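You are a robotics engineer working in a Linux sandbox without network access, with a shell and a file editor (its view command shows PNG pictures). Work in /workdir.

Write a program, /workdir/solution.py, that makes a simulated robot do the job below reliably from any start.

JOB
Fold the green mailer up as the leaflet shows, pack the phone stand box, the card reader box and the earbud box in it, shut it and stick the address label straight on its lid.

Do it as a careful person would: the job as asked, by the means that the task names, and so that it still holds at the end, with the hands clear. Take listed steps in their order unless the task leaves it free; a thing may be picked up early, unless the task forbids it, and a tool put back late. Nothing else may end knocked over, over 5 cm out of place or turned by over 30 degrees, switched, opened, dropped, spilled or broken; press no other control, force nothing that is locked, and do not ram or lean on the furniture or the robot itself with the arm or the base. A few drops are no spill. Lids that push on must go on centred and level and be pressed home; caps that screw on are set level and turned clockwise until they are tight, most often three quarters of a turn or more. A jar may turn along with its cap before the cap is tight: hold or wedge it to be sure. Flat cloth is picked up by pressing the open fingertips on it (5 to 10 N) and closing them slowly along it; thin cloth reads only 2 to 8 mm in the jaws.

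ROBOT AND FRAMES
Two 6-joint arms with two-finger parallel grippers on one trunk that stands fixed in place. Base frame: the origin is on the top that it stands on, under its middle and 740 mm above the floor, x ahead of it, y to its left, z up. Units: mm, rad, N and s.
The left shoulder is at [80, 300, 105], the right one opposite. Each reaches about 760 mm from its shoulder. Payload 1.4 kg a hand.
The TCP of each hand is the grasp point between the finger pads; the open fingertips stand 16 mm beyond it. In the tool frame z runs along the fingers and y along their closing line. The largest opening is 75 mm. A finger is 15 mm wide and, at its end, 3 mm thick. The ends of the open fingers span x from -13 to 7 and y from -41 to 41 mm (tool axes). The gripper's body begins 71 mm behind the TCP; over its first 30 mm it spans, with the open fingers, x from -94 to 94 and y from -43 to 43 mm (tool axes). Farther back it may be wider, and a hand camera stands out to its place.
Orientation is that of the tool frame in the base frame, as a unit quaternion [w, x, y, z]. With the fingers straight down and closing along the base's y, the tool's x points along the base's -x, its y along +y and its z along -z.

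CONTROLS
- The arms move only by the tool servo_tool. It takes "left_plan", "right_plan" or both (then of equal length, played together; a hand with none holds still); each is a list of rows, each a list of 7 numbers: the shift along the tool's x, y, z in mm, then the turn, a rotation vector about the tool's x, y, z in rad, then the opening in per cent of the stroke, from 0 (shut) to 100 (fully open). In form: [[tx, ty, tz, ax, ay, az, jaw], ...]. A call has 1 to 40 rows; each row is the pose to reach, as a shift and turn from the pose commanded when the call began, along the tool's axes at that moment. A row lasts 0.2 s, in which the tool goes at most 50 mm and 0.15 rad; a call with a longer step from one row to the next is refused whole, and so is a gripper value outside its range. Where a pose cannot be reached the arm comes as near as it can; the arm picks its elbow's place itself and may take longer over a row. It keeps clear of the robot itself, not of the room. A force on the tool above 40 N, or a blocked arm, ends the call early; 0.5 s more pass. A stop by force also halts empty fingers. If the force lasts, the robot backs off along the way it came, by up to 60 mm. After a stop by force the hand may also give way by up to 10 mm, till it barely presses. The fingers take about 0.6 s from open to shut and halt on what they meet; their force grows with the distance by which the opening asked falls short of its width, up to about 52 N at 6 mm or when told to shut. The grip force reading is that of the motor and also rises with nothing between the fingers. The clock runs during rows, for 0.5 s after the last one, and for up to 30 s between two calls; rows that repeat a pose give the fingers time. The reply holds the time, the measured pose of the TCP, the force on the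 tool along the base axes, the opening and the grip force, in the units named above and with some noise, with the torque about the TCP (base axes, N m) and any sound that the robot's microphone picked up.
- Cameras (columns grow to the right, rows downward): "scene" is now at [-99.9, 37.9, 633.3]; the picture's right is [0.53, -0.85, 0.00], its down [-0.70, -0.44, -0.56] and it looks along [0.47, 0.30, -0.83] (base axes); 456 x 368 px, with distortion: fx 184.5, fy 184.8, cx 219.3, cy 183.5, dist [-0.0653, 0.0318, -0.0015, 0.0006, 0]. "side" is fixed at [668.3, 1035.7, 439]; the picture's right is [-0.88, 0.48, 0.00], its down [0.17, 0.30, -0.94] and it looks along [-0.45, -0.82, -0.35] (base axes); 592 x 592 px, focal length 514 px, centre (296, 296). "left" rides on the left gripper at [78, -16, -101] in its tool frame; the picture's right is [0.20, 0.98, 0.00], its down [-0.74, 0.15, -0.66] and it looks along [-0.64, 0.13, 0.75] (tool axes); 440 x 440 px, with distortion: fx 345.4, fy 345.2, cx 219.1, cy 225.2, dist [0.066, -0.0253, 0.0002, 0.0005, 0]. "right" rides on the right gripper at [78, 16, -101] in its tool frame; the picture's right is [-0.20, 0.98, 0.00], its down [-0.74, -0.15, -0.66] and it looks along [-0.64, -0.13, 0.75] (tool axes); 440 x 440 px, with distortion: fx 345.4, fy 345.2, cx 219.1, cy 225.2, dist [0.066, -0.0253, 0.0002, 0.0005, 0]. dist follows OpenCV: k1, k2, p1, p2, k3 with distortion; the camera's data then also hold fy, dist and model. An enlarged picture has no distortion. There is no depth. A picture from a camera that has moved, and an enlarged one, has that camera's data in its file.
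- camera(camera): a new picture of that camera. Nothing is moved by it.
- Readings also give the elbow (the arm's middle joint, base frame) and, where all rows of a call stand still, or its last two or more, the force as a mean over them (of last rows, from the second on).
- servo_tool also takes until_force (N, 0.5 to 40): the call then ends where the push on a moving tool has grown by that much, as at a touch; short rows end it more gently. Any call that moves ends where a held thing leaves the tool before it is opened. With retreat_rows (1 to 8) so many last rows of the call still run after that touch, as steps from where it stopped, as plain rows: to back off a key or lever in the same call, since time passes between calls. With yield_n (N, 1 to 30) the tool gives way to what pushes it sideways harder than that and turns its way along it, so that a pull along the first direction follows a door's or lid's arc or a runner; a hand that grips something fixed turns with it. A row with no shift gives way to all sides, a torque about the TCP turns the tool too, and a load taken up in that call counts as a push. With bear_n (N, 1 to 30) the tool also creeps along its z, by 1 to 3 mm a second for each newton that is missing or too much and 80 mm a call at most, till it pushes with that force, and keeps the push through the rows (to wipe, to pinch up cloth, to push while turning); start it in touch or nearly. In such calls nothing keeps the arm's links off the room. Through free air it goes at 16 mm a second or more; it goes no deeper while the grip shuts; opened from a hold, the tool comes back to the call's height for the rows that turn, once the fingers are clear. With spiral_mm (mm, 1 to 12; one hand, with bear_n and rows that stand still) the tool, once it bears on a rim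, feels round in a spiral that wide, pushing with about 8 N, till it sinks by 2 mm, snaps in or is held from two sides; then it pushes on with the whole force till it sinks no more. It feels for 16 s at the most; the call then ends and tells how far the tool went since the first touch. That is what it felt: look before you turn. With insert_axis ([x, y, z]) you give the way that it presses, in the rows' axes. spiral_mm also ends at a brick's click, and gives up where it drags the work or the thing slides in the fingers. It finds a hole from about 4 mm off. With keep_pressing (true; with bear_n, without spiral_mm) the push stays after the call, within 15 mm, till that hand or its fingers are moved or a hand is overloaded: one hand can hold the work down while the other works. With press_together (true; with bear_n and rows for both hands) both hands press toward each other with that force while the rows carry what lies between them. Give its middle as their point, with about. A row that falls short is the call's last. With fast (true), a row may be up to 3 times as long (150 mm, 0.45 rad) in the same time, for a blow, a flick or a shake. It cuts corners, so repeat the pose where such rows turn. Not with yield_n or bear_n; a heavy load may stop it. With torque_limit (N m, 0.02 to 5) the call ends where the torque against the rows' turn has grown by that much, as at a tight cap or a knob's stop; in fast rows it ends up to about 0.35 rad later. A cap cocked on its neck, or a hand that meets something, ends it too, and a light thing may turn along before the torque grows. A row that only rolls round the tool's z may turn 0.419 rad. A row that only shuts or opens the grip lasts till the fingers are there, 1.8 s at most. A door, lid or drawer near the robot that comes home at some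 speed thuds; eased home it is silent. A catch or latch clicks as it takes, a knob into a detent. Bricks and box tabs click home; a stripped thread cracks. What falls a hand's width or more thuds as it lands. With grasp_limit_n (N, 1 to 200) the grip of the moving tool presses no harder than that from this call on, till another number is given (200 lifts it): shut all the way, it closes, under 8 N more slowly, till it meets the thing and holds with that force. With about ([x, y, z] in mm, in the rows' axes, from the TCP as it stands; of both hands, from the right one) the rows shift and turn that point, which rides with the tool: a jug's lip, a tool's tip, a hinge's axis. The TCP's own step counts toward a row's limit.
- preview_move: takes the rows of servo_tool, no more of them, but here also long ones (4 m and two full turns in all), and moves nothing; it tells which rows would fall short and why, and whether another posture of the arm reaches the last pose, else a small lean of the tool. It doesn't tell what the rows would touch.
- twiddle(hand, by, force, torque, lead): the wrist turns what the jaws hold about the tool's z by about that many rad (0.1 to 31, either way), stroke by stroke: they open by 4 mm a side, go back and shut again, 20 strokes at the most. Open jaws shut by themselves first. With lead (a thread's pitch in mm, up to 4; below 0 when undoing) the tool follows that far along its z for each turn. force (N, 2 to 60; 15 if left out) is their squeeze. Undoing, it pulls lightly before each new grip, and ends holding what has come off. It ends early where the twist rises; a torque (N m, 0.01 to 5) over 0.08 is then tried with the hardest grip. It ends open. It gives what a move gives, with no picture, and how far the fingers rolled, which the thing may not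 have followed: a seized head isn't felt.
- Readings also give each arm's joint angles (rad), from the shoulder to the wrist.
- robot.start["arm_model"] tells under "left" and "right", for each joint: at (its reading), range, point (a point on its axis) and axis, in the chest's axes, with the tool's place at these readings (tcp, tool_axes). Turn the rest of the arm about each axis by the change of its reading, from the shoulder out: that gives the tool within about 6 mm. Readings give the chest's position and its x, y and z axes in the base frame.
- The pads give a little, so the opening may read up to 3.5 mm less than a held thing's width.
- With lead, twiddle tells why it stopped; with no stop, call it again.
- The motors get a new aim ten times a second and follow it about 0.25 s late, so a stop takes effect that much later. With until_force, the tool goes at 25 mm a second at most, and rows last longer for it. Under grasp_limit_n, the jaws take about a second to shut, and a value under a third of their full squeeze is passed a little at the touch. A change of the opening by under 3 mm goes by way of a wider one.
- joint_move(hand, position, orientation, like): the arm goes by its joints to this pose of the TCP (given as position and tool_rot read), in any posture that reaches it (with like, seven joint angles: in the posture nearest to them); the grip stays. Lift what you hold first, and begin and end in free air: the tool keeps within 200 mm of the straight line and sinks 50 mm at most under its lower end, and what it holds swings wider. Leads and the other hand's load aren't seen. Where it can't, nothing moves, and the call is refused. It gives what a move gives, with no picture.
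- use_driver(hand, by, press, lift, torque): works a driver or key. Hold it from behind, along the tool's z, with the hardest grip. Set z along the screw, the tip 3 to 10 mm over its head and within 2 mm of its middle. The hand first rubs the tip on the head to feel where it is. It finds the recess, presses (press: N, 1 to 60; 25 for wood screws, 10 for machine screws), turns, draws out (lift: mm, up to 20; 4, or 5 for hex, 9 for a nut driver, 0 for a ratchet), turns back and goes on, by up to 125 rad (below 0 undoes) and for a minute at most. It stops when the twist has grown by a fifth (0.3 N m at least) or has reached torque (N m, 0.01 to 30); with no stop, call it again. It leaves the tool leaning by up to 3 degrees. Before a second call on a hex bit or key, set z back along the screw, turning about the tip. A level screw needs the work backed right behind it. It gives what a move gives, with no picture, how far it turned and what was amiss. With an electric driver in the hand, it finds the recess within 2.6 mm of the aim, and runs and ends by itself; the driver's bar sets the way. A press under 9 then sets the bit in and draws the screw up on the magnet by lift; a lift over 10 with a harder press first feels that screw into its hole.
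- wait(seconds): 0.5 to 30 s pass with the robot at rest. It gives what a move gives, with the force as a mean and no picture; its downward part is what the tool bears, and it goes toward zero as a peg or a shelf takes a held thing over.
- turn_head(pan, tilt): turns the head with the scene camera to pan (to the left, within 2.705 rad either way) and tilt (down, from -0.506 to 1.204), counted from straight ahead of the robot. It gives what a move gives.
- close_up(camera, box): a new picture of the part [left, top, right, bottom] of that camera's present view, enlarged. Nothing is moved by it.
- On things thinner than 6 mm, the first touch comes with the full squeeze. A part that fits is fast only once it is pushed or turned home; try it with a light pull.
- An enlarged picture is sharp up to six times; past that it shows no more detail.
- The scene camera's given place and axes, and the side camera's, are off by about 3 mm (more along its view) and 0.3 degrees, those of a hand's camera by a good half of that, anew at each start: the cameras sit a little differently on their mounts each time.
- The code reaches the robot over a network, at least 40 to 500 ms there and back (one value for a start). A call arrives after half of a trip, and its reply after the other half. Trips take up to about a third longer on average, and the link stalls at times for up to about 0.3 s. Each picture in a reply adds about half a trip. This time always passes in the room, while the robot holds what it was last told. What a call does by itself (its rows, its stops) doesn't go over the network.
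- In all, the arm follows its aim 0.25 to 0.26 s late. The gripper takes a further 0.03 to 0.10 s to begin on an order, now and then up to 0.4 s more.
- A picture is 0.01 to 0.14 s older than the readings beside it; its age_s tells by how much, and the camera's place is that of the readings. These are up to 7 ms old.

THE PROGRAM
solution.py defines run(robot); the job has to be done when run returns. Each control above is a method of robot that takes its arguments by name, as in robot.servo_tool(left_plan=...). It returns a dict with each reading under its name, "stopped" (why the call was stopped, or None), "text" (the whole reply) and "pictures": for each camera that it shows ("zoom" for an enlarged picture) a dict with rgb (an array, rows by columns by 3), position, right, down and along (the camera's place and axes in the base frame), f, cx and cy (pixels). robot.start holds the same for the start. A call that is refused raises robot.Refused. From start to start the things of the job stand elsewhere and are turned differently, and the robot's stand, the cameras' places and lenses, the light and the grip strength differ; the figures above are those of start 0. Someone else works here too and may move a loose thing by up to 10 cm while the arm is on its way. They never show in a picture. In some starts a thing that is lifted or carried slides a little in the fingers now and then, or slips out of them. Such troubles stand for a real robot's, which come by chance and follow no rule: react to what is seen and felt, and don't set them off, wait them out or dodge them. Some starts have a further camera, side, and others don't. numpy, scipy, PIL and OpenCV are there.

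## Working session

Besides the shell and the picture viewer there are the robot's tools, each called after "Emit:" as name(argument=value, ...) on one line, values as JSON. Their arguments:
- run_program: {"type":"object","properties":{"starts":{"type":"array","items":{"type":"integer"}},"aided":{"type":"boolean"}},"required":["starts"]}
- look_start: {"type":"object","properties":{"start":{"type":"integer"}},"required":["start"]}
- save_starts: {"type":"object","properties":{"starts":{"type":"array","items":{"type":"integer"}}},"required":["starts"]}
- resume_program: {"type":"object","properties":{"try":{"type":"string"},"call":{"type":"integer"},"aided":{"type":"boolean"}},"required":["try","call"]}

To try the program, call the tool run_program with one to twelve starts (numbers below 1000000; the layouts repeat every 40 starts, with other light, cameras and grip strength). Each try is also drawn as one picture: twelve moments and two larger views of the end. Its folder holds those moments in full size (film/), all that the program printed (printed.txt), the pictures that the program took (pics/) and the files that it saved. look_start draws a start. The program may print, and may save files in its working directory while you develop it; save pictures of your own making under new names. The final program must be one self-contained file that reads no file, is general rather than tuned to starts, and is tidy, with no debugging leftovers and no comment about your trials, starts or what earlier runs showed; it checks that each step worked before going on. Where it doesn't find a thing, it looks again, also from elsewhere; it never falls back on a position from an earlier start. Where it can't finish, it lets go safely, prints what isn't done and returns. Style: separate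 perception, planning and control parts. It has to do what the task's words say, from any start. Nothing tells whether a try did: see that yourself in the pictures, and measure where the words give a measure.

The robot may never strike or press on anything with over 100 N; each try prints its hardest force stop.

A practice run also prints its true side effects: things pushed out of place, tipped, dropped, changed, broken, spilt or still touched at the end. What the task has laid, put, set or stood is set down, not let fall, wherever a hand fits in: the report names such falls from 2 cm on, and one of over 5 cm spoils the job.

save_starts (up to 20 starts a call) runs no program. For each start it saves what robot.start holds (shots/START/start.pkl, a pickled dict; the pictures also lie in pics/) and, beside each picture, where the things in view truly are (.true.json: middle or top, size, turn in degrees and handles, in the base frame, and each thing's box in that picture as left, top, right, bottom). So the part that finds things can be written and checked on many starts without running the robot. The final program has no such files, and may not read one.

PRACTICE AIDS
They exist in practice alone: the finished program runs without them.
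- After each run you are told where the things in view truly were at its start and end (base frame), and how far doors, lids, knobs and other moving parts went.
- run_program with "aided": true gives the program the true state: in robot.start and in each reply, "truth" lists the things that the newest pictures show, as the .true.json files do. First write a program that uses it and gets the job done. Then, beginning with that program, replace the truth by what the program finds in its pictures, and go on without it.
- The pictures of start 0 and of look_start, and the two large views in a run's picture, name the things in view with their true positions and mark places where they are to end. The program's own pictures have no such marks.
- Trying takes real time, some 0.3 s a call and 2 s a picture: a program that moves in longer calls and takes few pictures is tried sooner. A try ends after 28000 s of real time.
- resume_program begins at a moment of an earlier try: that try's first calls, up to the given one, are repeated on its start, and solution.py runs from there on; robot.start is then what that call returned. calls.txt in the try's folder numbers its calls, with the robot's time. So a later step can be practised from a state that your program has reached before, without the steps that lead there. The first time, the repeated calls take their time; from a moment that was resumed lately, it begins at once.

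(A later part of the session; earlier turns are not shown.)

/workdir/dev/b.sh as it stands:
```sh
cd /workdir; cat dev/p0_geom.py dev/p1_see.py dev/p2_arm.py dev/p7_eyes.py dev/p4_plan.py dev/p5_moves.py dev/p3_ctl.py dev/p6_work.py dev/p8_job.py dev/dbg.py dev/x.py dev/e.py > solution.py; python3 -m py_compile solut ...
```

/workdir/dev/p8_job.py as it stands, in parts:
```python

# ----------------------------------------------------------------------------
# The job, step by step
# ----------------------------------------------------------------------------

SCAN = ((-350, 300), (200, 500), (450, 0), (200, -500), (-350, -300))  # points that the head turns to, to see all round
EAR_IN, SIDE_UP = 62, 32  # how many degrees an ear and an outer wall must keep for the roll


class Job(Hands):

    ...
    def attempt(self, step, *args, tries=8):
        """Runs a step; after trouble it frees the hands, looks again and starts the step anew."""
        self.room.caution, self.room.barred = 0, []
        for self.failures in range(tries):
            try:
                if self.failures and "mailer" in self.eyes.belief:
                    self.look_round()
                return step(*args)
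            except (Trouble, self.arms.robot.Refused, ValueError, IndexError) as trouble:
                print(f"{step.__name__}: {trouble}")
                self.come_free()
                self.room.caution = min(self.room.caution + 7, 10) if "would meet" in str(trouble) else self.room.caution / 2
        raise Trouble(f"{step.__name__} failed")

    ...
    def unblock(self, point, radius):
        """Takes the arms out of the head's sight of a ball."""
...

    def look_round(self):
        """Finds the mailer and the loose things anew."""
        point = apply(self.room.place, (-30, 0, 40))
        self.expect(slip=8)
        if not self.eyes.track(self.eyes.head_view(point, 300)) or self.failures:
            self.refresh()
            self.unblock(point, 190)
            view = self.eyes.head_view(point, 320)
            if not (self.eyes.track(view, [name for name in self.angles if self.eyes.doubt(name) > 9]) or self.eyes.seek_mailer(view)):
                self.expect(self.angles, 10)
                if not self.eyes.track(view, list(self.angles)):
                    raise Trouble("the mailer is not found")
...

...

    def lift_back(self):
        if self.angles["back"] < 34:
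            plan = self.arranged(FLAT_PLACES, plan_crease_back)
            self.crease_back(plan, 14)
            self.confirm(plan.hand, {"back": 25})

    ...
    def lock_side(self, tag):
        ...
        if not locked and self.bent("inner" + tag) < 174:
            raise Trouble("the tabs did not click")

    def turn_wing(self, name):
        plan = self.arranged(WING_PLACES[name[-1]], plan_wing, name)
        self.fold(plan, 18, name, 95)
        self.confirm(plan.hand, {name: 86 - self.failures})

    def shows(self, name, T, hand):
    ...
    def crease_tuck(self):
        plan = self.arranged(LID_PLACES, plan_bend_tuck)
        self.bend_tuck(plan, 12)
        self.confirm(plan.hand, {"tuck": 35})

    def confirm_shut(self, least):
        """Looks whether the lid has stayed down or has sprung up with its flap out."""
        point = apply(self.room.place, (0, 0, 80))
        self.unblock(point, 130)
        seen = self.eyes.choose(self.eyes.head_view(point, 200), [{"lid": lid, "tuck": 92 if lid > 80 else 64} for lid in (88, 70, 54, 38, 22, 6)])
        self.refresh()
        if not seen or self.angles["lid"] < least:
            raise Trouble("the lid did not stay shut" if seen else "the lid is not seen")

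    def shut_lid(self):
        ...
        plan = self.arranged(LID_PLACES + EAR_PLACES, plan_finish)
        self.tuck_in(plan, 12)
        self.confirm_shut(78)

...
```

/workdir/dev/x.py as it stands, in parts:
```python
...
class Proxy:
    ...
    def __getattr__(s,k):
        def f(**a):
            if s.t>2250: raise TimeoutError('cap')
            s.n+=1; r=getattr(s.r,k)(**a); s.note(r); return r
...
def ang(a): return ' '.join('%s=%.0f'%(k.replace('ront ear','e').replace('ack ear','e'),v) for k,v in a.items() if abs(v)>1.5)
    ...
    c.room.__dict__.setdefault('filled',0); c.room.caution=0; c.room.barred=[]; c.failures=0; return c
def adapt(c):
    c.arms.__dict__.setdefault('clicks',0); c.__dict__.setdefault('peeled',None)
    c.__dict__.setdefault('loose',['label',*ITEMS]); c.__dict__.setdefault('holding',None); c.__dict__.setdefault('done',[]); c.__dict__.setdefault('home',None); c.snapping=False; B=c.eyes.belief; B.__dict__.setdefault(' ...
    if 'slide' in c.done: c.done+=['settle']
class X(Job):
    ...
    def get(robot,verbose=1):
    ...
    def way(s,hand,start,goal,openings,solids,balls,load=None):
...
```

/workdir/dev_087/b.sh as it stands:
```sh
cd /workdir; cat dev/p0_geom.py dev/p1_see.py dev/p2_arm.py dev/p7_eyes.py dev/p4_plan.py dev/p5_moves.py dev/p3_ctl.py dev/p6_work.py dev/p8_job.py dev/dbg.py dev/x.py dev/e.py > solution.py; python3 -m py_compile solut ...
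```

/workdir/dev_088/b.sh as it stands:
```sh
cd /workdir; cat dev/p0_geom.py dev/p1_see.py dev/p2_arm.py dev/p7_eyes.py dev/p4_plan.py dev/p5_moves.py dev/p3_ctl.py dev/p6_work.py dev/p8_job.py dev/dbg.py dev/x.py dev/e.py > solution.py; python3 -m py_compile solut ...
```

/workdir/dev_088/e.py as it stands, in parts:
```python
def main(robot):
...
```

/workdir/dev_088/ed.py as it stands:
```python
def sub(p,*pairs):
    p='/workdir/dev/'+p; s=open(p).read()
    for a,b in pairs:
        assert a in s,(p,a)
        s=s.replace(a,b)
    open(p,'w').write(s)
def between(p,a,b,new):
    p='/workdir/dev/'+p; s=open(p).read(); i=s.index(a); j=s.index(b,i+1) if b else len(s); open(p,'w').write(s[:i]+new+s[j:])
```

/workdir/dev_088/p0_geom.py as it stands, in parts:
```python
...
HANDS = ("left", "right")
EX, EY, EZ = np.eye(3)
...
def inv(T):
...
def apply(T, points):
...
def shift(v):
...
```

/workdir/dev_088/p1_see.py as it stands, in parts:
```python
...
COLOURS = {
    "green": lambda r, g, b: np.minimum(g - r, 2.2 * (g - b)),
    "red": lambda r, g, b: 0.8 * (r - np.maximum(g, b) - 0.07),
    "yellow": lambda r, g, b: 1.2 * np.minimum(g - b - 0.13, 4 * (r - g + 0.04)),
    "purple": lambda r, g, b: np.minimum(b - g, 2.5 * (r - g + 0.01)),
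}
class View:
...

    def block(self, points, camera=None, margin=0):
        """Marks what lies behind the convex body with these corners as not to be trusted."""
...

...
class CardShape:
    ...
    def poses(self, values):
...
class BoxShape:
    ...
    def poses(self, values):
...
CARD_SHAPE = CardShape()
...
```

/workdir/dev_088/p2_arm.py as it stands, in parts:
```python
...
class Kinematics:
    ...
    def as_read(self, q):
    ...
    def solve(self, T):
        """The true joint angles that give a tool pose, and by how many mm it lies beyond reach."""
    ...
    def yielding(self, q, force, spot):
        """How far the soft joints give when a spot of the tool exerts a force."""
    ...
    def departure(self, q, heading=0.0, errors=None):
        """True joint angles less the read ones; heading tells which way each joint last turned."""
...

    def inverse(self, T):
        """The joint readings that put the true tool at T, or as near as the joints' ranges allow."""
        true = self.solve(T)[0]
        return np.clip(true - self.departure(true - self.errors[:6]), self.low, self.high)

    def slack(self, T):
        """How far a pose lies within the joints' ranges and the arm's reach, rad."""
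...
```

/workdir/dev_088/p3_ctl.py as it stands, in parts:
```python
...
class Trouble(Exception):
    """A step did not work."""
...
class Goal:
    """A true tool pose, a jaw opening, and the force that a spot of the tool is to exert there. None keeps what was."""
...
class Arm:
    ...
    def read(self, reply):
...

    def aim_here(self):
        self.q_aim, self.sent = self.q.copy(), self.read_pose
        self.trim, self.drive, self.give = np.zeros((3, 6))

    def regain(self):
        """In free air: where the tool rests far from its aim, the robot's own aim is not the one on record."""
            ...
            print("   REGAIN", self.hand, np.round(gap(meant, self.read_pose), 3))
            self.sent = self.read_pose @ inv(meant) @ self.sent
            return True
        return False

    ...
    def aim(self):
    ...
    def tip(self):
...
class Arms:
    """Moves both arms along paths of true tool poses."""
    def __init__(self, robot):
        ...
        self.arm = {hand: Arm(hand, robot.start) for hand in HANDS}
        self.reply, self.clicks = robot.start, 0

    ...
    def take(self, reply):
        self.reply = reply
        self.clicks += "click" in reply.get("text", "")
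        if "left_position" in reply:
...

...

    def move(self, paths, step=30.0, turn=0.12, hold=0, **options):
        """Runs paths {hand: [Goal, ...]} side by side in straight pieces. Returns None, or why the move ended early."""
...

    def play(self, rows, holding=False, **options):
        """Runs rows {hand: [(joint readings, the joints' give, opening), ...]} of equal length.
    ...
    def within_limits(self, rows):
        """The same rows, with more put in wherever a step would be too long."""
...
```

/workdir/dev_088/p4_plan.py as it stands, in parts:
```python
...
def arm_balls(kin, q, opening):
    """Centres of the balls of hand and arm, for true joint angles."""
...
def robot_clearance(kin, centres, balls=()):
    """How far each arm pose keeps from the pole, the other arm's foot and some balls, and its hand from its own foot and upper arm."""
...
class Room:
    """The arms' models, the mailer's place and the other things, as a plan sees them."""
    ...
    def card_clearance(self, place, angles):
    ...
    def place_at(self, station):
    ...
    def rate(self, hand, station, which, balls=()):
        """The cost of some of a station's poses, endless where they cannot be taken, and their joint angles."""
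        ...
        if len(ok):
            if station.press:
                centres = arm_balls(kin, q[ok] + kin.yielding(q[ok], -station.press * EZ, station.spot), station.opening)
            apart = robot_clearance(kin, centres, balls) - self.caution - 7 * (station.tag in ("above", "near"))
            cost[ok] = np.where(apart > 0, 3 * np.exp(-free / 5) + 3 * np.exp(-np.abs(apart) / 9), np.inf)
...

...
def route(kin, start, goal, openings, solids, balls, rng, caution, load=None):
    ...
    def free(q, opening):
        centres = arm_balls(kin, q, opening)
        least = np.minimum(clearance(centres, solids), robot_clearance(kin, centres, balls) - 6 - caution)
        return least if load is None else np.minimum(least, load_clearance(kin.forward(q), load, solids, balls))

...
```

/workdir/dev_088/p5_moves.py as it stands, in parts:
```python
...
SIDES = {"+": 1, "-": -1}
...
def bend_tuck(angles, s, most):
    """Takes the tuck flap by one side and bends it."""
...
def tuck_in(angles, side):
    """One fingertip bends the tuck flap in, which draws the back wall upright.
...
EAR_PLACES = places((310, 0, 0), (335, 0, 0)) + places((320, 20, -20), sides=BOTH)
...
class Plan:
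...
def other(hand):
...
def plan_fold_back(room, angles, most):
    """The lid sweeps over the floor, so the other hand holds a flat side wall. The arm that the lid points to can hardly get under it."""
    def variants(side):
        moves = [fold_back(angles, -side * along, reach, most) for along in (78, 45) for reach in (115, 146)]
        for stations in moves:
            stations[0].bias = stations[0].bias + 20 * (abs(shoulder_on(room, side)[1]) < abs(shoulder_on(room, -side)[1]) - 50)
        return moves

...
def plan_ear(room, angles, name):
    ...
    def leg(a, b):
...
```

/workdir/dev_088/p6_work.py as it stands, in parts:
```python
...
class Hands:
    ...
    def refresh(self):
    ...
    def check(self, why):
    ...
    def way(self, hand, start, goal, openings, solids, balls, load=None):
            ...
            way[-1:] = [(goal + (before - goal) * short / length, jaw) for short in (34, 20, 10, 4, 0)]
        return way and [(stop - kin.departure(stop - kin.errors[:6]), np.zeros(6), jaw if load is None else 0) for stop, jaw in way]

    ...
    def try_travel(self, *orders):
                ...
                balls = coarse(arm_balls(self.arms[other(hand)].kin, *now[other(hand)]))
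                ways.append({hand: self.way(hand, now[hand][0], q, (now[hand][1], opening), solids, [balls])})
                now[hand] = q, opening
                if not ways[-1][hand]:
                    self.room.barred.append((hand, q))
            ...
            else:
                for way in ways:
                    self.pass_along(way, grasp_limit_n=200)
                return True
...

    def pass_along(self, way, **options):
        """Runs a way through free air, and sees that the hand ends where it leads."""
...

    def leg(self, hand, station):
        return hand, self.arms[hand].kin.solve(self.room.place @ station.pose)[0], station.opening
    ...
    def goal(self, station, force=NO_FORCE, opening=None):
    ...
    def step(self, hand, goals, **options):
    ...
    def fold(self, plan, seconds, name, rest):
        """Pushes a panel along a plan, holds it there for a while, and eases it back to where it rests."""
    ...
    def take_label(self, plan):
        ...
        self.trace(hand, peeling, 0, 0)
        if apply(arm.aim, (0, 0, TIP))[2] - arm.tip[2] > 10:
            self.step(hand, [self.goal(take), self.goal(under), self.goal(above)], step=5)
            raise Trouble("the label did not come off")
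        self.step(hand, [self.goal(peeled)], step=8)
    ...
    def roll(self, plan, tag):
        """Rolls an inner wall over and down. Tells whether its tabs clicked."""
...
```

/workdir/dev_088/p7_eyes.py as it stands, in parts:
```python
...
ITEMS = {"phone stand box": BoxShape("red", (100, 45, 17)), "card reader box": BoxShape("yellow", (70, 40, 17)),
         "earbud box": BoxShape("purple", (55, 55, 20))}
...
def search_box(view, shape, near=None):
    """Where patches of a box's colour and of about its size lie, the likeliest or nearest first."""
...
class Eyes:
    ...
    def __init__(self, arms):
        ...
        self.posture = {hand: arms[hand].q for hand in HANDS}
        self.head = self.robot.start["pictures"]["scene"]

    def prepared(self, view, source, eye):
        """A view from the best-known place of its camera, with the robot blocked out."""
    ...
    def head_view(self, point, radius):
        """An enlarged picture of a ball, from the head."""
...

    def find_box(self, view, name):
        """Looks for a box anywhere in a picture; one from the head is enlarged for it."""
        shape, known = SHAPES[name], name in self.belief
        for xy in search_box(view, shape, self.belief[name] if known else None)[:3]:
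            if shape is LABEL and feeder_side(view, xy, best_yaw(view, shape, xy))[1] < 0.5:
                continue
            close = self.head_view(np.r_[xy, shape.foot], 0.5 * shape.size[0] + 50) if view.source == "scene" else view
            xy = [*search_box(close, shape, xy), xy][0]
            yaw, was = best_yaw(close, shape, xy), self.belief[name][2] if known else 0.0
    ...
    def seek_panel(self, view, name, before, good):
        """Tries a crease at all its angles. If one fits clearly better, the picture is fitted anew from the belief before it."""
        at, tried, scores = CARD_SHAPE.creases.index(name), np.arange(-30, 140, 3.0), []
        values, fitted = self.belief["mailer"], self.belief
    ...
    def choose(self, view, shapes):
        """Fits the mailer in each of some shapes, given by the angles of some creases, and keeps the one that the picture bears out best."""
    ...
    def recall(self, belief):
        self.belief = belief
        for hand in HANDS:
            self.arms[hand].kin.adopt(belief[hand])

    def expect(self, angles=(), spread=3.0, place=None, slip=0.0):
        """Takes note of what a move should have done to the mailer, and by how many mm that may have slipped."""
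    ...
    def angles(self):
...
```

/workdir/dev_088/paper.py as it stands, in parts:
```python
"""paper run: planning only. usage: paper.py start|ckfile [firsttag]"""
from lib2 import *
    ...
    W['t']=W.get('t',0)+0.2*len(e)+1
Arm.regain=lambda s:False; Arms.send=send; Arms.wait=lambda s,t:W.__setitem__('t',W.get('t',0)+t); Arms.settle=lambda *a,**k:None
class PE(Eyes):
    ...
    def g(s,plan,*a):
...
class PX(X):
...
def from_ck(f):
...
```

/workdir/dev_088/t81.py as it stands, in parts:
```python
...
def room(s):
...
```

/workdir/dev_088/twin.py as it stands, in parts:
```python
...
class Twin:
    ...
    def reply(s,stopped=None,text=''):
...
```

```bash
cd /workdir/dev; grep -h "^  peel" ../runs/088_*/log.txt ../runs/087_*/log.txt | cut -c1-70; cat > e1.py <<'E'
from ed import *
sub('p2_arm.py',('''    def inverse(self, T):''','''    def reading(self, true):
        return true - self.departure(true - self.errors[:6])

    def inverse(self, T):'''),
('''        true = self.solve(T)[0]
        return np.clip(true - self.departure(true - self.errors[:6]), self.low, self.high)''','''        return np.clip(self.reading(self.solve(T)[0]), self.low, self.high)'''))
sub('p3_ctl.py',('''    def aim_here(self):
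        self.q_aim, self.sent = self.q.copy(), self.read_pose
''','''    def aim_here(self):
        """Takes the place where the arm stands for its aim. The robot's own aim is then known only roughly."""
        self.q_aim, self.sent, self.adrift = self.q.copy(), self.read_pose, True
'''),
('''            self.sent = self.read_pose @ inv(meant) @ self.sent
''','''            self.sent, self.adrift = self.read_pose @ inv(meant) @ self.sent, True
'''),
('''    def move(self, paths,''','''    def anchor(self):
        """In free air: sends each arm whose aim is in doubt to where it stands, by its joints, which makes that aim exact."""
        for hand, arm in self.arm.items():
            if arm.adrift and arm.kin.slack(arm.pose) > 0.06 and abs(arm.q[4] - np.pi / 2) < 1.25:
                T = arm.kin.as_read(arm.q)
                try:
                    self.take(self.robot.joint_move(hand=hand, position=T[:3, 3].tolist(), like=np.insert(arm.q, 2, 0).tolist(),
                                                    orientation=np.roll(Rotation.from_matrix(T[:3, :3]).as_quat(), 1).tolist()))
                except self.robot.Refused:
                    continue
                arm.aim_here()
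                if not self.reply["stopped"]:
                    arm.sent, arm.adrift = T, False

    def back_up(self, hand, rows):
        """Goes back a stretch along some rows, from the one at which the arm has come to a stand."""
        at = int(np.argmin([np.abs(row[0] - self.arm[hand].q).max() for row in rows]))
        if at:
            self.play({hand: rows[max(at - 10, 0):at][::-1]})

    def move(self, paths,'''),
('''self.reply, self.clicks = robot.start, 0''','''self.reply, self.clicks, self.clock = robot.start, 0, 0.0'''),
('''        self.reply = reply
''','''        self.reply, self.clock = reply, reply.get("time_s", self.clock)
'''))
sub('p4_plan.py',('''

# ----------------------------------------------------------------------------
# Planning, part 2''','''

def wary_clearance(kin, q, opening, centres, balls):
    """The same, both as the arm truly stands and as the robot reckons it from the readings when it keeps clear of itself."""
    least = robot_clearance(kin, centres, balls)
    near = least < 45
    if near.any():
        reckoned = apply(inv(kin.frame), arm_balls(kin, kin.reading(q[near]), opening)).astype(np.float32)
        least[near] = np.minimum(least[near], robot_clearance(kin, reckoned))
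    return least


# ----------------------------------------------------------------------------
# Planning, part 2'''),
('''            if station.press:
                centres = arm_balls(kin, q[ok] + kin.yielding(q[ok], -station.press * EZ, station.spot), station.opening)
            apart = robot_clearance(kin, centres, balls) - self.caution''','''            aimed = q[ok]
            if station.press:
                aimed = aimed + kin.yielding(aimed, -station.press * EZ, station.spot)
                centres = arm_balls(kin, aimed, station.opening)
            apart = wary_clearance(kin, aimed, station.opening, centres, balls) - self.caution'''),
("robot_clearance(kin, centres, balls) - 6 - caution","wary_clearance(kin, q, opening, centres, balls) - 6 - caution"))
sub('p5_moves.py',('''            stations[0].bias = stations[0].bias + 20 * (abs(''','''            level = stations[0].poses[:, 2, 2] > -0.3
            stations[0].bias = stations[0].bias + 24 * level + 20 * (abs('''),
('''The arm that the lid points to can hardly get under it."""''','''

    The arm that the lid points to can hardly get under it, and a level hand can hardly get there past the robot."""'''),
("holds a flat side wall. \n","holds a flat side wall.\n"))
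sub('p6_work.py',("(stop - kin.departure(stop - kin.errors[:6]), np.zeros(6)","(kin.reading(stop), np.zeros(6)"),
('''                ways.append({hand: self.way(hand, now[hand][0], q, (now[hand][1], opening), solids, [balls])})''','''                ways.append(self.way(hand, now[hand][0], q, (now[hand][1], opening), solids, [balls]))'''),
("if not ways[-1][hand]:","if not ways[-1]:"),
('''                for way in ways:
                    self.pass_along(way, grasp_limit_n=200)''','''                for leg, way in zip(legs, ways):
                    self.pass_along(leg[0], way)'''),
("arm.tip[2] > 10:","arm.tip[2] > 8:"))
between('p6_work.py','    def pass_along(self','    def leg(self','''    def pass_along(self, hand, way):
        """Runs a way through free air, and sees that the hand ends where it leads. Where the arm balks, it goes back."""
        arm, both_free = self.arms[hand], not (self.holder or self.carrier)
        if both_free:
            self.arms.anchor()
        rows = self.arms.within_limits({hand: way})[hand]
        why = self.arms.play({hand: rows}, grasp_limit_n=200)
        if why and ("force" in why or "body" in why):
            self.room.barred.append((hand, arm.true_q))
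        if why and "out of reach" in why:
            self.arms.back_up(hand, rows)
        self.check(why)
        if arm.regain() or arm.adrift:
            if both_free:
                self.arms.anchor()
            self.check(self.arms.play({hand: rows[-1:] * 2}))

''')
sub('p1_see.py',('''    def block(self, points''','''    def heighten(self, name):
        """From now on, tells a colour by how it stands out from the rest of the picture, since bright light pales it."""
        lean = COLOURS[name](*cv2.split(self.shares))
        self.known[name] = np.clip(lean - np.clip(np.percentile(lean, 80) + 0.015, -0.05, 0.05), -0.02, 0.3)

    def block(self, points'''))
sub('p7_eyes.py',('''    def find_box(self, view, name):''','''    def find_box(self, view, name):
        return self.seek_box(view, name) or name in ITEMS and self.seek_box(view, name, pale=True)

    def seek_box(self, view, name, pale=False):'''),
('''name in self.belief
        for xy in''','''name in self.belief
        if pale:
            view.heighten(shape.colour)
        for xy in'''),
('''            xy = [*search_box(close''','''            if pale:
                close.heighten(shape.colour)
            xy = [*search_box(close'''),
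('''        self.head = self.robot.start["pictures"]["scene"]
''','''        self.head = self.robot.start["pictures"]["scene"]
        self.limits = {"lid": (-25, 30), "tuck": (-8, 8), "wing+": (-15, 30), "wing-": (-15, 30)}  # of creases that are not folded yet, or locked
'''),
('''np.arange(-30, 140, 3.0), []''','''np.arange(*self.limits.get(name, (-30, 140)), 3.0), []'''),
('''        self.belief = belief
        for hand''','''        self.belief = belief
        for name in self.limits if "mailer" in belief else ():
            at = belief.slot["mailer"][3 + CARD_SHAPE.creases.index(name)]
            belief.mean[at] = np.clip(belief.mean[at], *self.limits[name])
        for hand'''))
sub('p8_job.py',('''            raise Trouble("the tabs did not click")
''','''            raise Trouble("the tabs did not click")
        self.eyes.limits.update({name + tag: limits for name, limits in LOCKED.items()})
        if all("inner" + each in self.eyes.limits for each in SIDES):
            self.eyes.limits.update(front=(87, 89.7), back=(83, 92))
        self.eyes.recall(self.eyes.belief)
        self.refresh()
'''),
('''for the roll
''','''for the roll
LOCKED = {"outer": (88.5, 90.5), "top": (78, 94), "inner": (85, 101), "front ear": (88, 91), "back ear": (88, 91)}  # angles of a locked side
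PATIENCE = 2450  # seconds after which no more is tried
'''),
('''        for self.failures in range(tries):
''','''        for self.failures in range(tries):
            if self.arms.clock > PATIENCE:
                break
'''),
('''        self.fold(plan, 18, name, 95)''','''        self.eyes.limits.pop(name, None)
        self.fold(plan, 18, name, 95)'''),
('''        self.bend_tuck(plan, 12)''','''        self.eyes.limits.pop("tuck", None)
        self.bend_tuck(plan, 12)'''),
('''        self.tuck_in(plan, 12)''','''        self.eyes.limits.pop("lid", None)
        self.tuck_in(plan, 12)'''),
('''    def lift_back(self):
        if self.angles["back"] < 34:''','''    def lift_back(self):
        """Creases the back wall. After trouble it first looks whether that wall has risen at all."""
        if self.failures and self.angles["back"] < 70:
            self.tell_apart((-130, 0, 40), 170, [{"back": back, "lid": 0, "back ear+": 0, "back ear-": 0} for back in (2, 20, 38, 56, 74)])
        if self.angles["back"] < 34:'''),
('''    def look_round(self):''','''    def tell_apart(self, spot, radius, shapes):
        """Looks from the head which of some shapes the mailer has round a spot. Tells whether any fits."""
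        point = apply(self.room.place, spot)
        self.unblock(point, radius)
        seen = self.eyes.choose(self.eyes.head_view(point, radius + 70), shapes)
        self.refresh()
        return seen

    def look_round(self):'''),
('''        point = apply(self.room.place, (0, 0, 80))
        self.unblock(point, 130)
        seen = self.eyes.choose(self.eyes.head_view(point, 200), [{"lid": lid, "tuck": 92 if lid > 80 else 64} for lid in (88, 70, 54, 38, 22, 6)])
        self.refresh()
''','''        seen = self.tell_apart((0, 0, 80), 130, [{"lid": lid, "tuck": 92 if lid > 80 else 64} for lid in (88, 70, 54, 38, 22, 6)])
'''))
sub('x.py',("def adapt(c):\n","def adapt(c):\n    c.arms.__dict__.setdefault('clock',0); c.eyes.__dict__.setdefault('limits',{}); [c.arms[h].__dict__.setdefault('adrift',True) for h in HANDS]\n"))
sub('paper.py',("Arm.regain=lambda s:False;","Arm.regain=lambda s:False; Arms.anchor=lambda s:[setattr(a,'adrift',False) for a in s.arm.values()];"))
E
python3 e1.py; cd ..; sh dev/b.sh; cd dev; grep -n "pass_along" p*.py | grep -v _v2; cat pp.sh; sh /tmp/py t97.py | cut -c1-20,70-; for s in 109 95 97 108 116 91 100; do (TO=100; LAST=stand_back V=1 timeout 100 sh /tmp/py paper.py $(ls /workdir/runs/088_start$s/ck_lift_back*) 2>&1 | tail -4 | cut -c1-110| sed "s/^/$s /" ) & done; wait
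```

```text
  peel [-316  416  119] e [ 11  -2 -12] f0 l0.0 w0.1 g54 [  1   6 -15]
  peel [-300  411  131] e [-2 -1  0] f0 l0.0 w0.0 g56 [ 2  1 -1] M[-4 
  peel [-300  412  181] e [-1 -1 -1] f0 l0.0 w0.0 g57 [ 1 -1 -3] M[-4 
  peel [-391 -575  134] e [3 1 1] f0 l0.0 w0.3 g52 [ 2  0 -3] M[1 0] y
  peel [-392 -576  183] e [ 0  1 -1] f0 l0.0 w0.3 g53 [ 0  0 -3] M[1 0
  peel [-24 207 126] e [ 2  4 -5] f0 l0.0 w0.1 g58 [ 0 -1 -4] M[-1  0]
  peel [-27 203 181] e [ 1  0 -1] f0 l0.0 w0.1 g57 [ 1  1 -2] M[-1  0]
  peel [-168  437  128] e [-1  0  1] f0 l0.0 w0.2 g50 [ 1  0 -3] M[1 6
  peel [-169  438  179] e [-1  0  1] f0 l0.0 w0.2 g49 [ 2  0 -3] M[1 6
  peel [-357  472  132] e [-2 -3  1] f0 l0.0 w0.0 g50 [ 0 -2 -2] M[-5 
  peel [-357  472  183] e [-1 -2  1] f0 l0.0 w0.0 g50 [ 0 -1 -2] M[-5 
  peel [-265  463  130] e [1 1 2] f0 l0.0 w0.2 g53 [ 1  0 -3] M[-1 -1]
  peel [-266  464  180] e [1 2 1] f0 l0.0 w0.2 g53 [ 2  0 -3] M[-1 -1]
  peel [-290  492  129] e [ 0 -1  2] f0 l0.0 w0.2 g54 [ 1  1 -3] M[-6 
  peel [-291  491  180] e [ 0 -1  1] f0 l0.0 w0.2 g54 [ 0  0 -3] M[-6 
  peel [-174 -119  134] e [ 2 -2  0] f0 l0.0 w0.0 g53 [ 0  1 -3] M[57 
  peel [-172 -118  186] e [ 2 -1  1] f0 l0.0 w0.0 g53 [-2 -5 -4] M[57 
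p6_work.py:78:                    self.pass_along(leg[0], way)
p6_work.py:82:    def pass_along(self, hand, way):
#!/bin/sh
# paper runs from real surveys: pp.sh starts...
cd /workdir/dev; for s in "$@"; do echo $s; done | OMP_NUM_THREADS=1 xargs -P2 -I{} sh -c 'timeout ${TO:-280} python3 paper.py $(ls /workdir/runs/*_start{}/ck_survey* | tail -1) > /tmp/pp{}.txt 2>&1'
for s in "$@"; do echo "== $s"; python3 - <<P
import re
o=''
for l in open('/tmp/pp$s.txt'):
    m=re.match(r'DONE (.*?) \[ *(-?\d+)\. +(-?\d+)\.\] (\S+) cpu (\d+) sim (\d+)',l)
    if m: o+='%s%s%s '%(m[1].replace('turn_ear_','').replace('ront ear','e').replace('ack ear','e').replace('_side_','').replace('turn_wing_','').replace('lift_','l').replace('stand_','s')[:9],'(%s,%s,%s)'%m.group(2,3,4) if o[-1:] in '>f' else '','[%ss]'%m[5] if int(m[5])>9 else '')
    elif 'slid' in l: o+='>'
    elif 'fetch' in l: o+='f'
    else: o+='\n  '+l.strip()[:140]+'\n'
print(o)
P
done
98 107 phone 1.0 [ 204  0.13] 0 False 249 266 [ 226. -184.]
91 PLAN left 2.8 b0 d25 -> b0 d25 hold [ -14. -140.]b68 d51
91 DONE stand_back [473. 286.] -27 cpu 6 sim 60
100     slid right [ 345. -110.] -25
100 PLAN right 1.2 b16 d25 -> b18 d38 hold [ 11. 140.]b-67 d51
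100 DONE stand_back [ 345. -110.] -25 cpu 9 sim 71
109     slid right [365. -80.] -14
109 PLAN right 1.2 b16 d25 -> b36 d38 hold [ 11. 140.]b-67 d51
109 DONE stand_back [365. -80.] -14 cpu 10 sim 64
97     slid right [ 345. -110.] -25
97 PLAN right 1.1 b16 d25 -> b18 d38 hold [ 11. 140.]b-67 d51
97 DONE stand_back [ 345. -110.] -25 cpu 12 sim 72
95     slid right [365. -80.] -14
95 PLAN right 1.1 b16 d25 -> b36 d38 hold [ 11. 140.]b-67 d51
95 DONE stand_back [365. -80.] -14 cpu 12 sim 71
108     slid right [365. -80.] -14
108 PLAN right 1.1 b16 d25 -> b36 d38 hold [ 11. 140.]b-67 d51
108 DONE stand_back [365. -80.] -14 cpu 12 sim 68
116     slid left [ 270. -151.] -113
116 PLAN left 1.6 b16 d25 -> b29 d12 hold [ 10. 141.]b-72 d77
116 DONE stand_back [ 270. -151.] -113 cpu 14 sim 88
Traceback (most recent call last):
  File "/workdir/dev/t97.py", line 18, in <module>
    ok=c.eyes.find_box(v,n)
  File "p7_eyes", line 266, in find_box
  File "p7_eyes", line 284, in seek_box
  File "p7_eyes", line 262, in fit
  File "p7_eyes", line 375, in recall
AttributeError: 'XE' object has no attribute 'limits'
```

```bash
cd /workdir/dev; sed -i 's/c,_,tr=undump(f.\/workdir\/runs\/088_start{s}\/bad_{k}.pkl.);/& adapt(c);/' t97.py; sh /tmp/py t97.py | cut -c1-14,70-; sed -n 249,281p p5_moves.py; grep -A12 "^stick_label: stopped" ../runs/088_start101/log.txt | cut -c1-120; n=$(grep -A1 "^stick_label: stopped" ../runs/088_start101/log.txt | grep -o "[0-9]*$" | tail -1); sed -n "$((n-5)),$((n+1))p" ../runs/088_start101/calls.txt | cut -c1-80; grep -n "trace\|print(\|stuck" p0_geom.py p1_see.py p2_arm.py p7_eyes.py p4_plan.py p5_moves.py p3_ctl.py p8_job.py
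```

```text
98 107 phone 104  0.13] 0 False 249 266 [ 226. -184.]
98 808 card  00.08] 1 True 82 82 [ 75. 575.]
98 824 card  00.09] 1 True 82 82 [ 73. 576.]
95 99 earbu 1.3  0.1 ] 0 False 82 82 [ 295. -227.]
97 142 earbu 0 0.22] 0 False 79 82 [359. -11.]
101 812 phone   0.17] 0 False 171 194 [300. 555.]
91 240 card  0 0.12] 1 True 50 54 [488. 517.]
LABEL_BEND = (0, 15.3, 0)  # the label's overhang bends about this line along its x


def carry_label(angles, source, targets, shoulder):
    """Takes the label by a corner of its overhang, peels it off and lays it at one of some poses, all in the mailer's frame.

    The fingers lie in the plane of the overhang, bent up. The far edge droops and sticks first, so they come down in an arc round that.
    A wrist at the end of its range has to swing the fingers away from its shoulder as it rises."""
    bearing, flip, up, lay, target, swing = grid(np.arange(-100, 101, 10), (90, -90), np.radians((0, 12, 24, 36, 48, 60, 70, 78)),
                                                 np.radians((12, 24, 36)), np.arange(len(targets)), (0, 1))
    grips, targets = poses_at(tool_axes(bearing - 90, 0, flip), np.array([34, 35, 0]), (1, 0, TIP)), np.array(targets)[target]
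    taken, peeling, peeled, laid = (T @ np.array([turn_about(LABEL_BEND, EX * a) for a in np.unique(turns)])[np.unique(turns, return_inverse=True)[1]] @ grips
                                    for T, turns in ((source, up), (source, 1.08 * up), (source, 1.18 * up), (targets, lay)))
    under = moved(taken, np.outer(np.sin(up), 4 * source[:3, 1] - 19.7 * EZ) + EZ)
    length, back = LABEL_BEND[1] + LABEL.size[1] / 2, -laid[:, :3, 2]
    bias = (bearing / 70) ** 2 + (up - 0.35) ** 2 + 2 * lay + target * 0.1 + 4 * swing

    def raised(poses, height, turn):
        swung = rot(unit(np.cross(source[:3, 3] - shoulder, EZ)) * turn) @ poses[:, :3, :3]
        return moved(np.where(swing[:, None, None], poses_at(swung, poses[:, :3] @ [1, 0, TIP, 1], (1, 0, TIP)), poses), height * EZ)

    def lowered(height):
        return moved(laid, (height + 1) * EZ - (length - np.sqrt(length ** 2 - np.clip(height - 10, 0, 45) ** 2)) * targets[:, :3, 1])

    stations = [Station(moved(under, 28 * source[:3, 1] + 5 * EZ), 32.0, angles, bias=bias, tag="above")]
    stations += [Station(poses, opening, angles, grip=("label", "lid"), keep=True, tag=tag) for poses, opening, tag in (
        (under, 32.0, "under"), (taken, 0.0, "take"), (raised(peeling, 40, 0.19), 0.0, "peel"), (raised(peeled, 90, 0.5), 0.0, "peel"),
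        *((lowered(height), 0.0, "lay") for height in (90, 55, 45, 35, 20, 0)),
        (moved(laid, 5 * EZ), 10.0, "open"), (moved(laid, 5 * EZ + 28 * back), 10.0, "off"), (moved(laid, 25 * EZ + 50 * back), 10.0, "off"))]
    stations[5].swing = np.inf
    return stations


stick_label: stopped in row 10 (left hand): the force on the tool passed its limit at 53 N (the readings are from after 
  at call 1007
   see159 scene True 126/130 err [4 0] -0.3 t0 0.1s
   see160 scene True 126/130 err [4 0] -0.3 t0 0.1s
   label believed [ 165.  548. -116.] true (array([163., 546.,  75.]), 64.0, 0)
PLAN left 0.5 b144 d44 -> b-24 d34 hold [ -0. -16.]b98 d64
  take [-297  412   90] e [0 0 0] f0 l0.0 w0.0 g57 [-1 -1  0] M[-4 -2] y0 t0 front=89 lid=91 tuck=89 top+=81 wing+=100 t
  peel [-300  411  131] e [-2 -1  0] f0 l0.0 w0.0 g56 [ 2  1 -1] M[-4 -2] y0 t0 front=89 lid=91 tuck=89 top+=81 wing+=10
  peel [-300  412  181] e [-1 -1 -1] f0 l0.0 w0.0 g57 [ 1 -1 -3] M[-4 -2] y0 t0 front=89 lid=91 tuck=89 top+=81 wing+=10
   see161 scene True 123/130 err [4 0] -0.3 t0 0.1s
  lay [-13  50 135] e [  0   0 -38] f0 l0.0 w0.0 g57 [-3  3 -3] M[-4 -2] y0 t0 front=89 lid=91 tuck=89 top+=81 inner+=98
  lay [-21  51 127] e [1 1 0] f0 l0.0 w0.0 g57 [3 0 2] M[-4 -2] y0 t0 front=89 lid=91 tuck=89 top+=81 inner+=98 wing+=10
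  lay [-26  51 118] e [1 1 1] f0 l0.0 w0.0 g57 [ 4 -2  2] M[-4 -2] y0 t0 front=89 lid=91 tuck=89 top+=81 inner+=98 wing+
1002 2002.0 s servo_tool
1003 2003.0 s servo_tool
1004 2004.1 s servo_tool
1005 2007.2 s servo_tool
1006 2011.0 s servo_tool
1007 2013.6 s servo_tool
1008 2015.5 s turn_head
p4_plan.py:364:                self.stuck, self.trail = len(trail), trail
p3_ctl.py:57:            print("   REGAIN", self.hand, np.round(gap(meant, self.read_pose), 3))
p8_job.py:31:                print(f"{step.__name__}: {trouble}")
p8_job.py:423:        print("Not done:", ", ".join(stages))
p8_job.py:425:        print("The mailer is folded, packed, shut and labelled.")
```

```bash
cd /workdir/dev; cat > e1.py <<'E'
from ed import *
sub('p6_work.py',('''            self.step(hand, [self.goal(take), self.goal(under), self.goal(above)], step=5)
''','''            clear = shift(35 * source[:3, 1] + 5 * EZ) @ self.goal(take).pose
            self.step(hand, [self.goal(take), Goal(opening=12)], step=5, hold=3)
            self.step(hand, [Goal(clear)], step=5)
'''))
sub('x.py',("s.t>2250","s.t>2520"))
E
python3 e1.py; cd ..; sh dev/b.sh; rm -rf dev_090; cp -r dev dev_090; cd dev; (timeout 75 sh /tmp/py paper.py $(ls /workdir/runs/088_start108/ck_raise_side_+*) 2>&1 | grep -v slid | cut -c1-70 | tail -12) & (LAST=lock_side_+ timeout 75 sh /tmp/py paper.py $(ls /workdir/runs/088_start97/ck_stand_back*) 2>&1 | grep -v slid| cut -c1-70 | tail -12) ; wait
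```

```text
DONE lock_side_+ [340.   0.] -160 cpu 1 sim 64
DONE turn_wing_wing+ [300.   0.] -0 cpu 2 sim 165
DONE turn_wing_wing- [300.   0.] -0 cpu 1 sim 226
DONE pack_phone stand [300. -90.] 50 cpu 1 sim 276
DONE pack_card reader [300.  90.] -50 cpu 1 sim 335
DONE pack_earbud [300.  90.] -50 cpu 0 sim 377
DONE crease_tuck [341.  71.] 158 cpu 3 sim 438
DONE shut_lid [320. -20.] 20 cpu 8 sim 567
DONE stick_label [320. -20.] 20 cpu 1 sim 652
DONE stand_clear [320. -20.] 20 cpu 0 sim 654
DONE turn_ear_front ear- [ 343. -110.] -22 cpu 1 sim 51
DONE turn_ear_back ear- [311. 250.] -18 cpu 6 sim 132
DONE turn_ear_front ear+ [311. 250.] -18 cpu 0 sim 191
DONE turn_ear_back ear+ [356.  56.] -163 cpu 9 sim 259
DONE raise_side_- [356.  56.] -163 cpu 0 sim 305
DONE lock_side_- [300. -30.] -160 cpu 1 sim 392
DONE raise_side_+ [300. -30.] -160 cpu 1 sim 465
DONE lock_side_+ [300. -30.] -160 cpu 0 sim 499
```

```bash
cd /workdir/dev; cat > t99.py <<'E'
from paper import *
import glob,io,contextlib,re
s=sys.argv[1]; g=Room.rate.__globals__; wary=g['wary_clearance']
print(s,'real',' '.join('%s,%s,%s'%m for m in re.findall(r'DONE (?:turn|rais|lock|crea|shut).*?\[ *(-?\d+)\. +(-?\d+)\.\] (\S+)',open(f'/workdir/runs/088_start{s}/log.txt').read())))
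g['wary_clearance']=lambda kin,q,o,c,b:robot_clearance(kin,c,b)
import paper; paper.NAME='x'+s; os.chdir('/tmp/pp'); out=[]
pl=PX.planned
def planned(c,plan):
    plan=pl(c,plan); o=[]
    for h,sts in ((plan.hand,plan.stations),(other(plan.hand),plan.holder or [])):
        k=c.room.kins[h]; v=[]
        for st in sts:
            if st.pose is None: continue
            q=k.solve(c.room.place_at(st)@st.pose)[0][None]; C=arm_balls(k,q,st.opening); v.append((wary(k,q,st.opening,C,[])[0]-7*(st.tag in('above','near')),robot_clearance(k,C)[0]-7*(st.tag in('above','near')),str(st.tag)))
        if v and min(v)[0]<4: out.append('%s>%s:%.0f/%.0f%s'%(c.done[-1][-9:],h[0],*min(v)))
    return plan
PX.planned=planned
with contextlib.redirect_stdout(io.StringIO()):
    try: main(from_ck(glob.glob(f'/workdir/runs/088_start{s}/ck_stand_back*')[0]))
    except Trouble as e: out.append(str(e))
print(s,out)
E
echo 97 95 101 104 105 108 116 100 | tr ' ' '\n' | OMP_NUM_THREADS=1 xargs -P2 -I{} timeout 45 python3 t99.py {}
```

```text
95 real 391,-100,-9 391,-100,-9 337,-2,-2 337,-2,-3 337,0,-3 343,21,136 348,22,134 310,-4,-170 310,-6,-171 309,-13,-171 309,-16,-171 320,17,-20
95 []
97 real 353,-113,-22 335,2,0 341,1,-3 341,1,-3 340,1,-3 339,22,138 341,21,137 301,28,178 301,29,178 300,28,179 299,30,179 322,17,-20
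97 ['ease_tuck>r:3/9near']
101 real 364,-83,-13 364,-82,-13 338,-1,1 339,-3,-0 338,-5,-1 341,9,159 340,9,158 313,-1,-170 313,-2,-170 314,-3,-170 316,-7,-170 319,19,-19
101 []
105 real 375,-129,-38 336,-0,1 340,-1,-2 340,-1,-2 340,-1,-2 333,28,141 340,35,139 343,-3,-159 306,-10,70 303,25,7 326,-82,-130 330,-73,-131
105 []
104 real 377,-81,-9 377,-81,-10 339,-0,-2 339,-0,-2 339,-0,-3 343,7,160 344,5,159 336,1,-159 279,93,-150 280,92,-150 279,3,-141
104 []
108 real 377,-77,-17 377,-78,-16 339,1,-3 339,1,-3 339,2,-3 334,25,137 337,27,137 339,6,-161 302,1,0 302,1,0
108 []
116 real 323,20,-20 323,21,-20 322,20,-20 322,20,-20 321,20,-20 327,30,147 332,33,146 304,-75,-152 288,-91,179 285,-97,149 294,-94,-151 348,-80,29
116 ['one stand>r:3/6take']
100 real 349,-118,-23 333,2,-2 334,3,-2 335,3,-2 334,4,-2 339,28,138 301,32,-180 338,-3,-161 332,-5,-160 333,-7,-158 336,-7,-159
100 []
```

```bash
cd /workdir/dev; cat > t100.py <<'E'
from paper import *
g=Room.rate.__globals__; wary=g['wary_clearance']
c=from_ck('/tmp/pp/start97_turn_ear_front_ear-.pkl'); r=c.room; print(ang(c.angles))
for w in (wary,lambda kin,q,o,c,b:robot_clearance(kin,c,b)):
  g['wary_clearance']=w
  print([(round(r.card_clearance(P,c.angles)),(p:=plan_ear(r.at(P),c.angles,'back ear-')) and round(float(p.cost),1)) for P in EAR_PLACES])
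E
sh /tmp/py t100.py; grep -n "^def plan_ear" -A5 p5_moves.py;  grep -n "^def fold_ear" -A11 p5_moves.py; grep "DONE turn_ear_front ear-" ../runs/088_start97/log.txt | cut -c1-170
```

```text
front=90 back=92 fe+=-23 inner+=25 wing+=3 fe-=87 inner-=21
[(25, 3.1), (25, 3.0), (25, 3.9), (25, 3.0)]
[(25, 3.1), (25, 3.0), (25, 3.9), (25, 3.0)]
530:def plan_ear(room, angles, name):
531-    s = SIDES[name[-1]]
532-    return plan_move(room, lambda side: [fold_ear(angles, name)],
533-                     lambda stations, side: hold_down(room, [(0, 0), (0, -30 * s), (20, -30 * s), (0, -60 * s), (20, -60 * s)], stations))
534-
535-
173:def fold_ear(angles, name, goal=138.0):
174-    """Pushes an ear round, low down, where the push hardly bends its wall; past square it also draws the ear from the wall."""
175-    flat, first = (78 * (1 if "front" in name else -1), 147 * SIDES[name[-1]]), angles.get(name, 0)
176-    stations = [poke(name, angles, flat, short=16, tag="near")]
177-    stations[0].poses = moved(stations[0].poses, 6 * EZ)
178-    for a in np.linspace(first, goal, 2 + int((goal - first) / 22)):
179-        stations.append(poke(name, {**angles, name: a}, flat))
180-        pull = panel_poses(np.eye(4), stations[-1].angles)[name][:3, :3] @ [np.sign(flat[0]) * -0.6, SIDES[name[-1]], 0]
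181-        stations[-1].poses = moved(stations[-1].poses, np.interp(a, (70, 130), (0, 5)) * pull)
182-    return stations
183-
184-
DONE turn_ear_front ear- call 367 t=800 cpu=39 [ 353. -113.] -22 front=84 back=89 tuck=2 fe+=-21 inner+=26 wing+=3 fe-=83 outer-=-2 inner-=20
```

```bash
cd /workdir; sh dev/b.sh; grep -c "def anchor" solution.py; grep -n "^PATIENCE" solution.py; ls -d runs/09* 2>/dev/null; pgrep -fa "paper.py|t99" | head -3
```

```text
1
3137:PATIENCE = 2450  # seconds after which no more is tried
```

```bash
cd /workdir; sed -i 's/s.t>2520/s.t>2330/' dev/x.py; sh dev/b.sh
```

```text
(no output)
```

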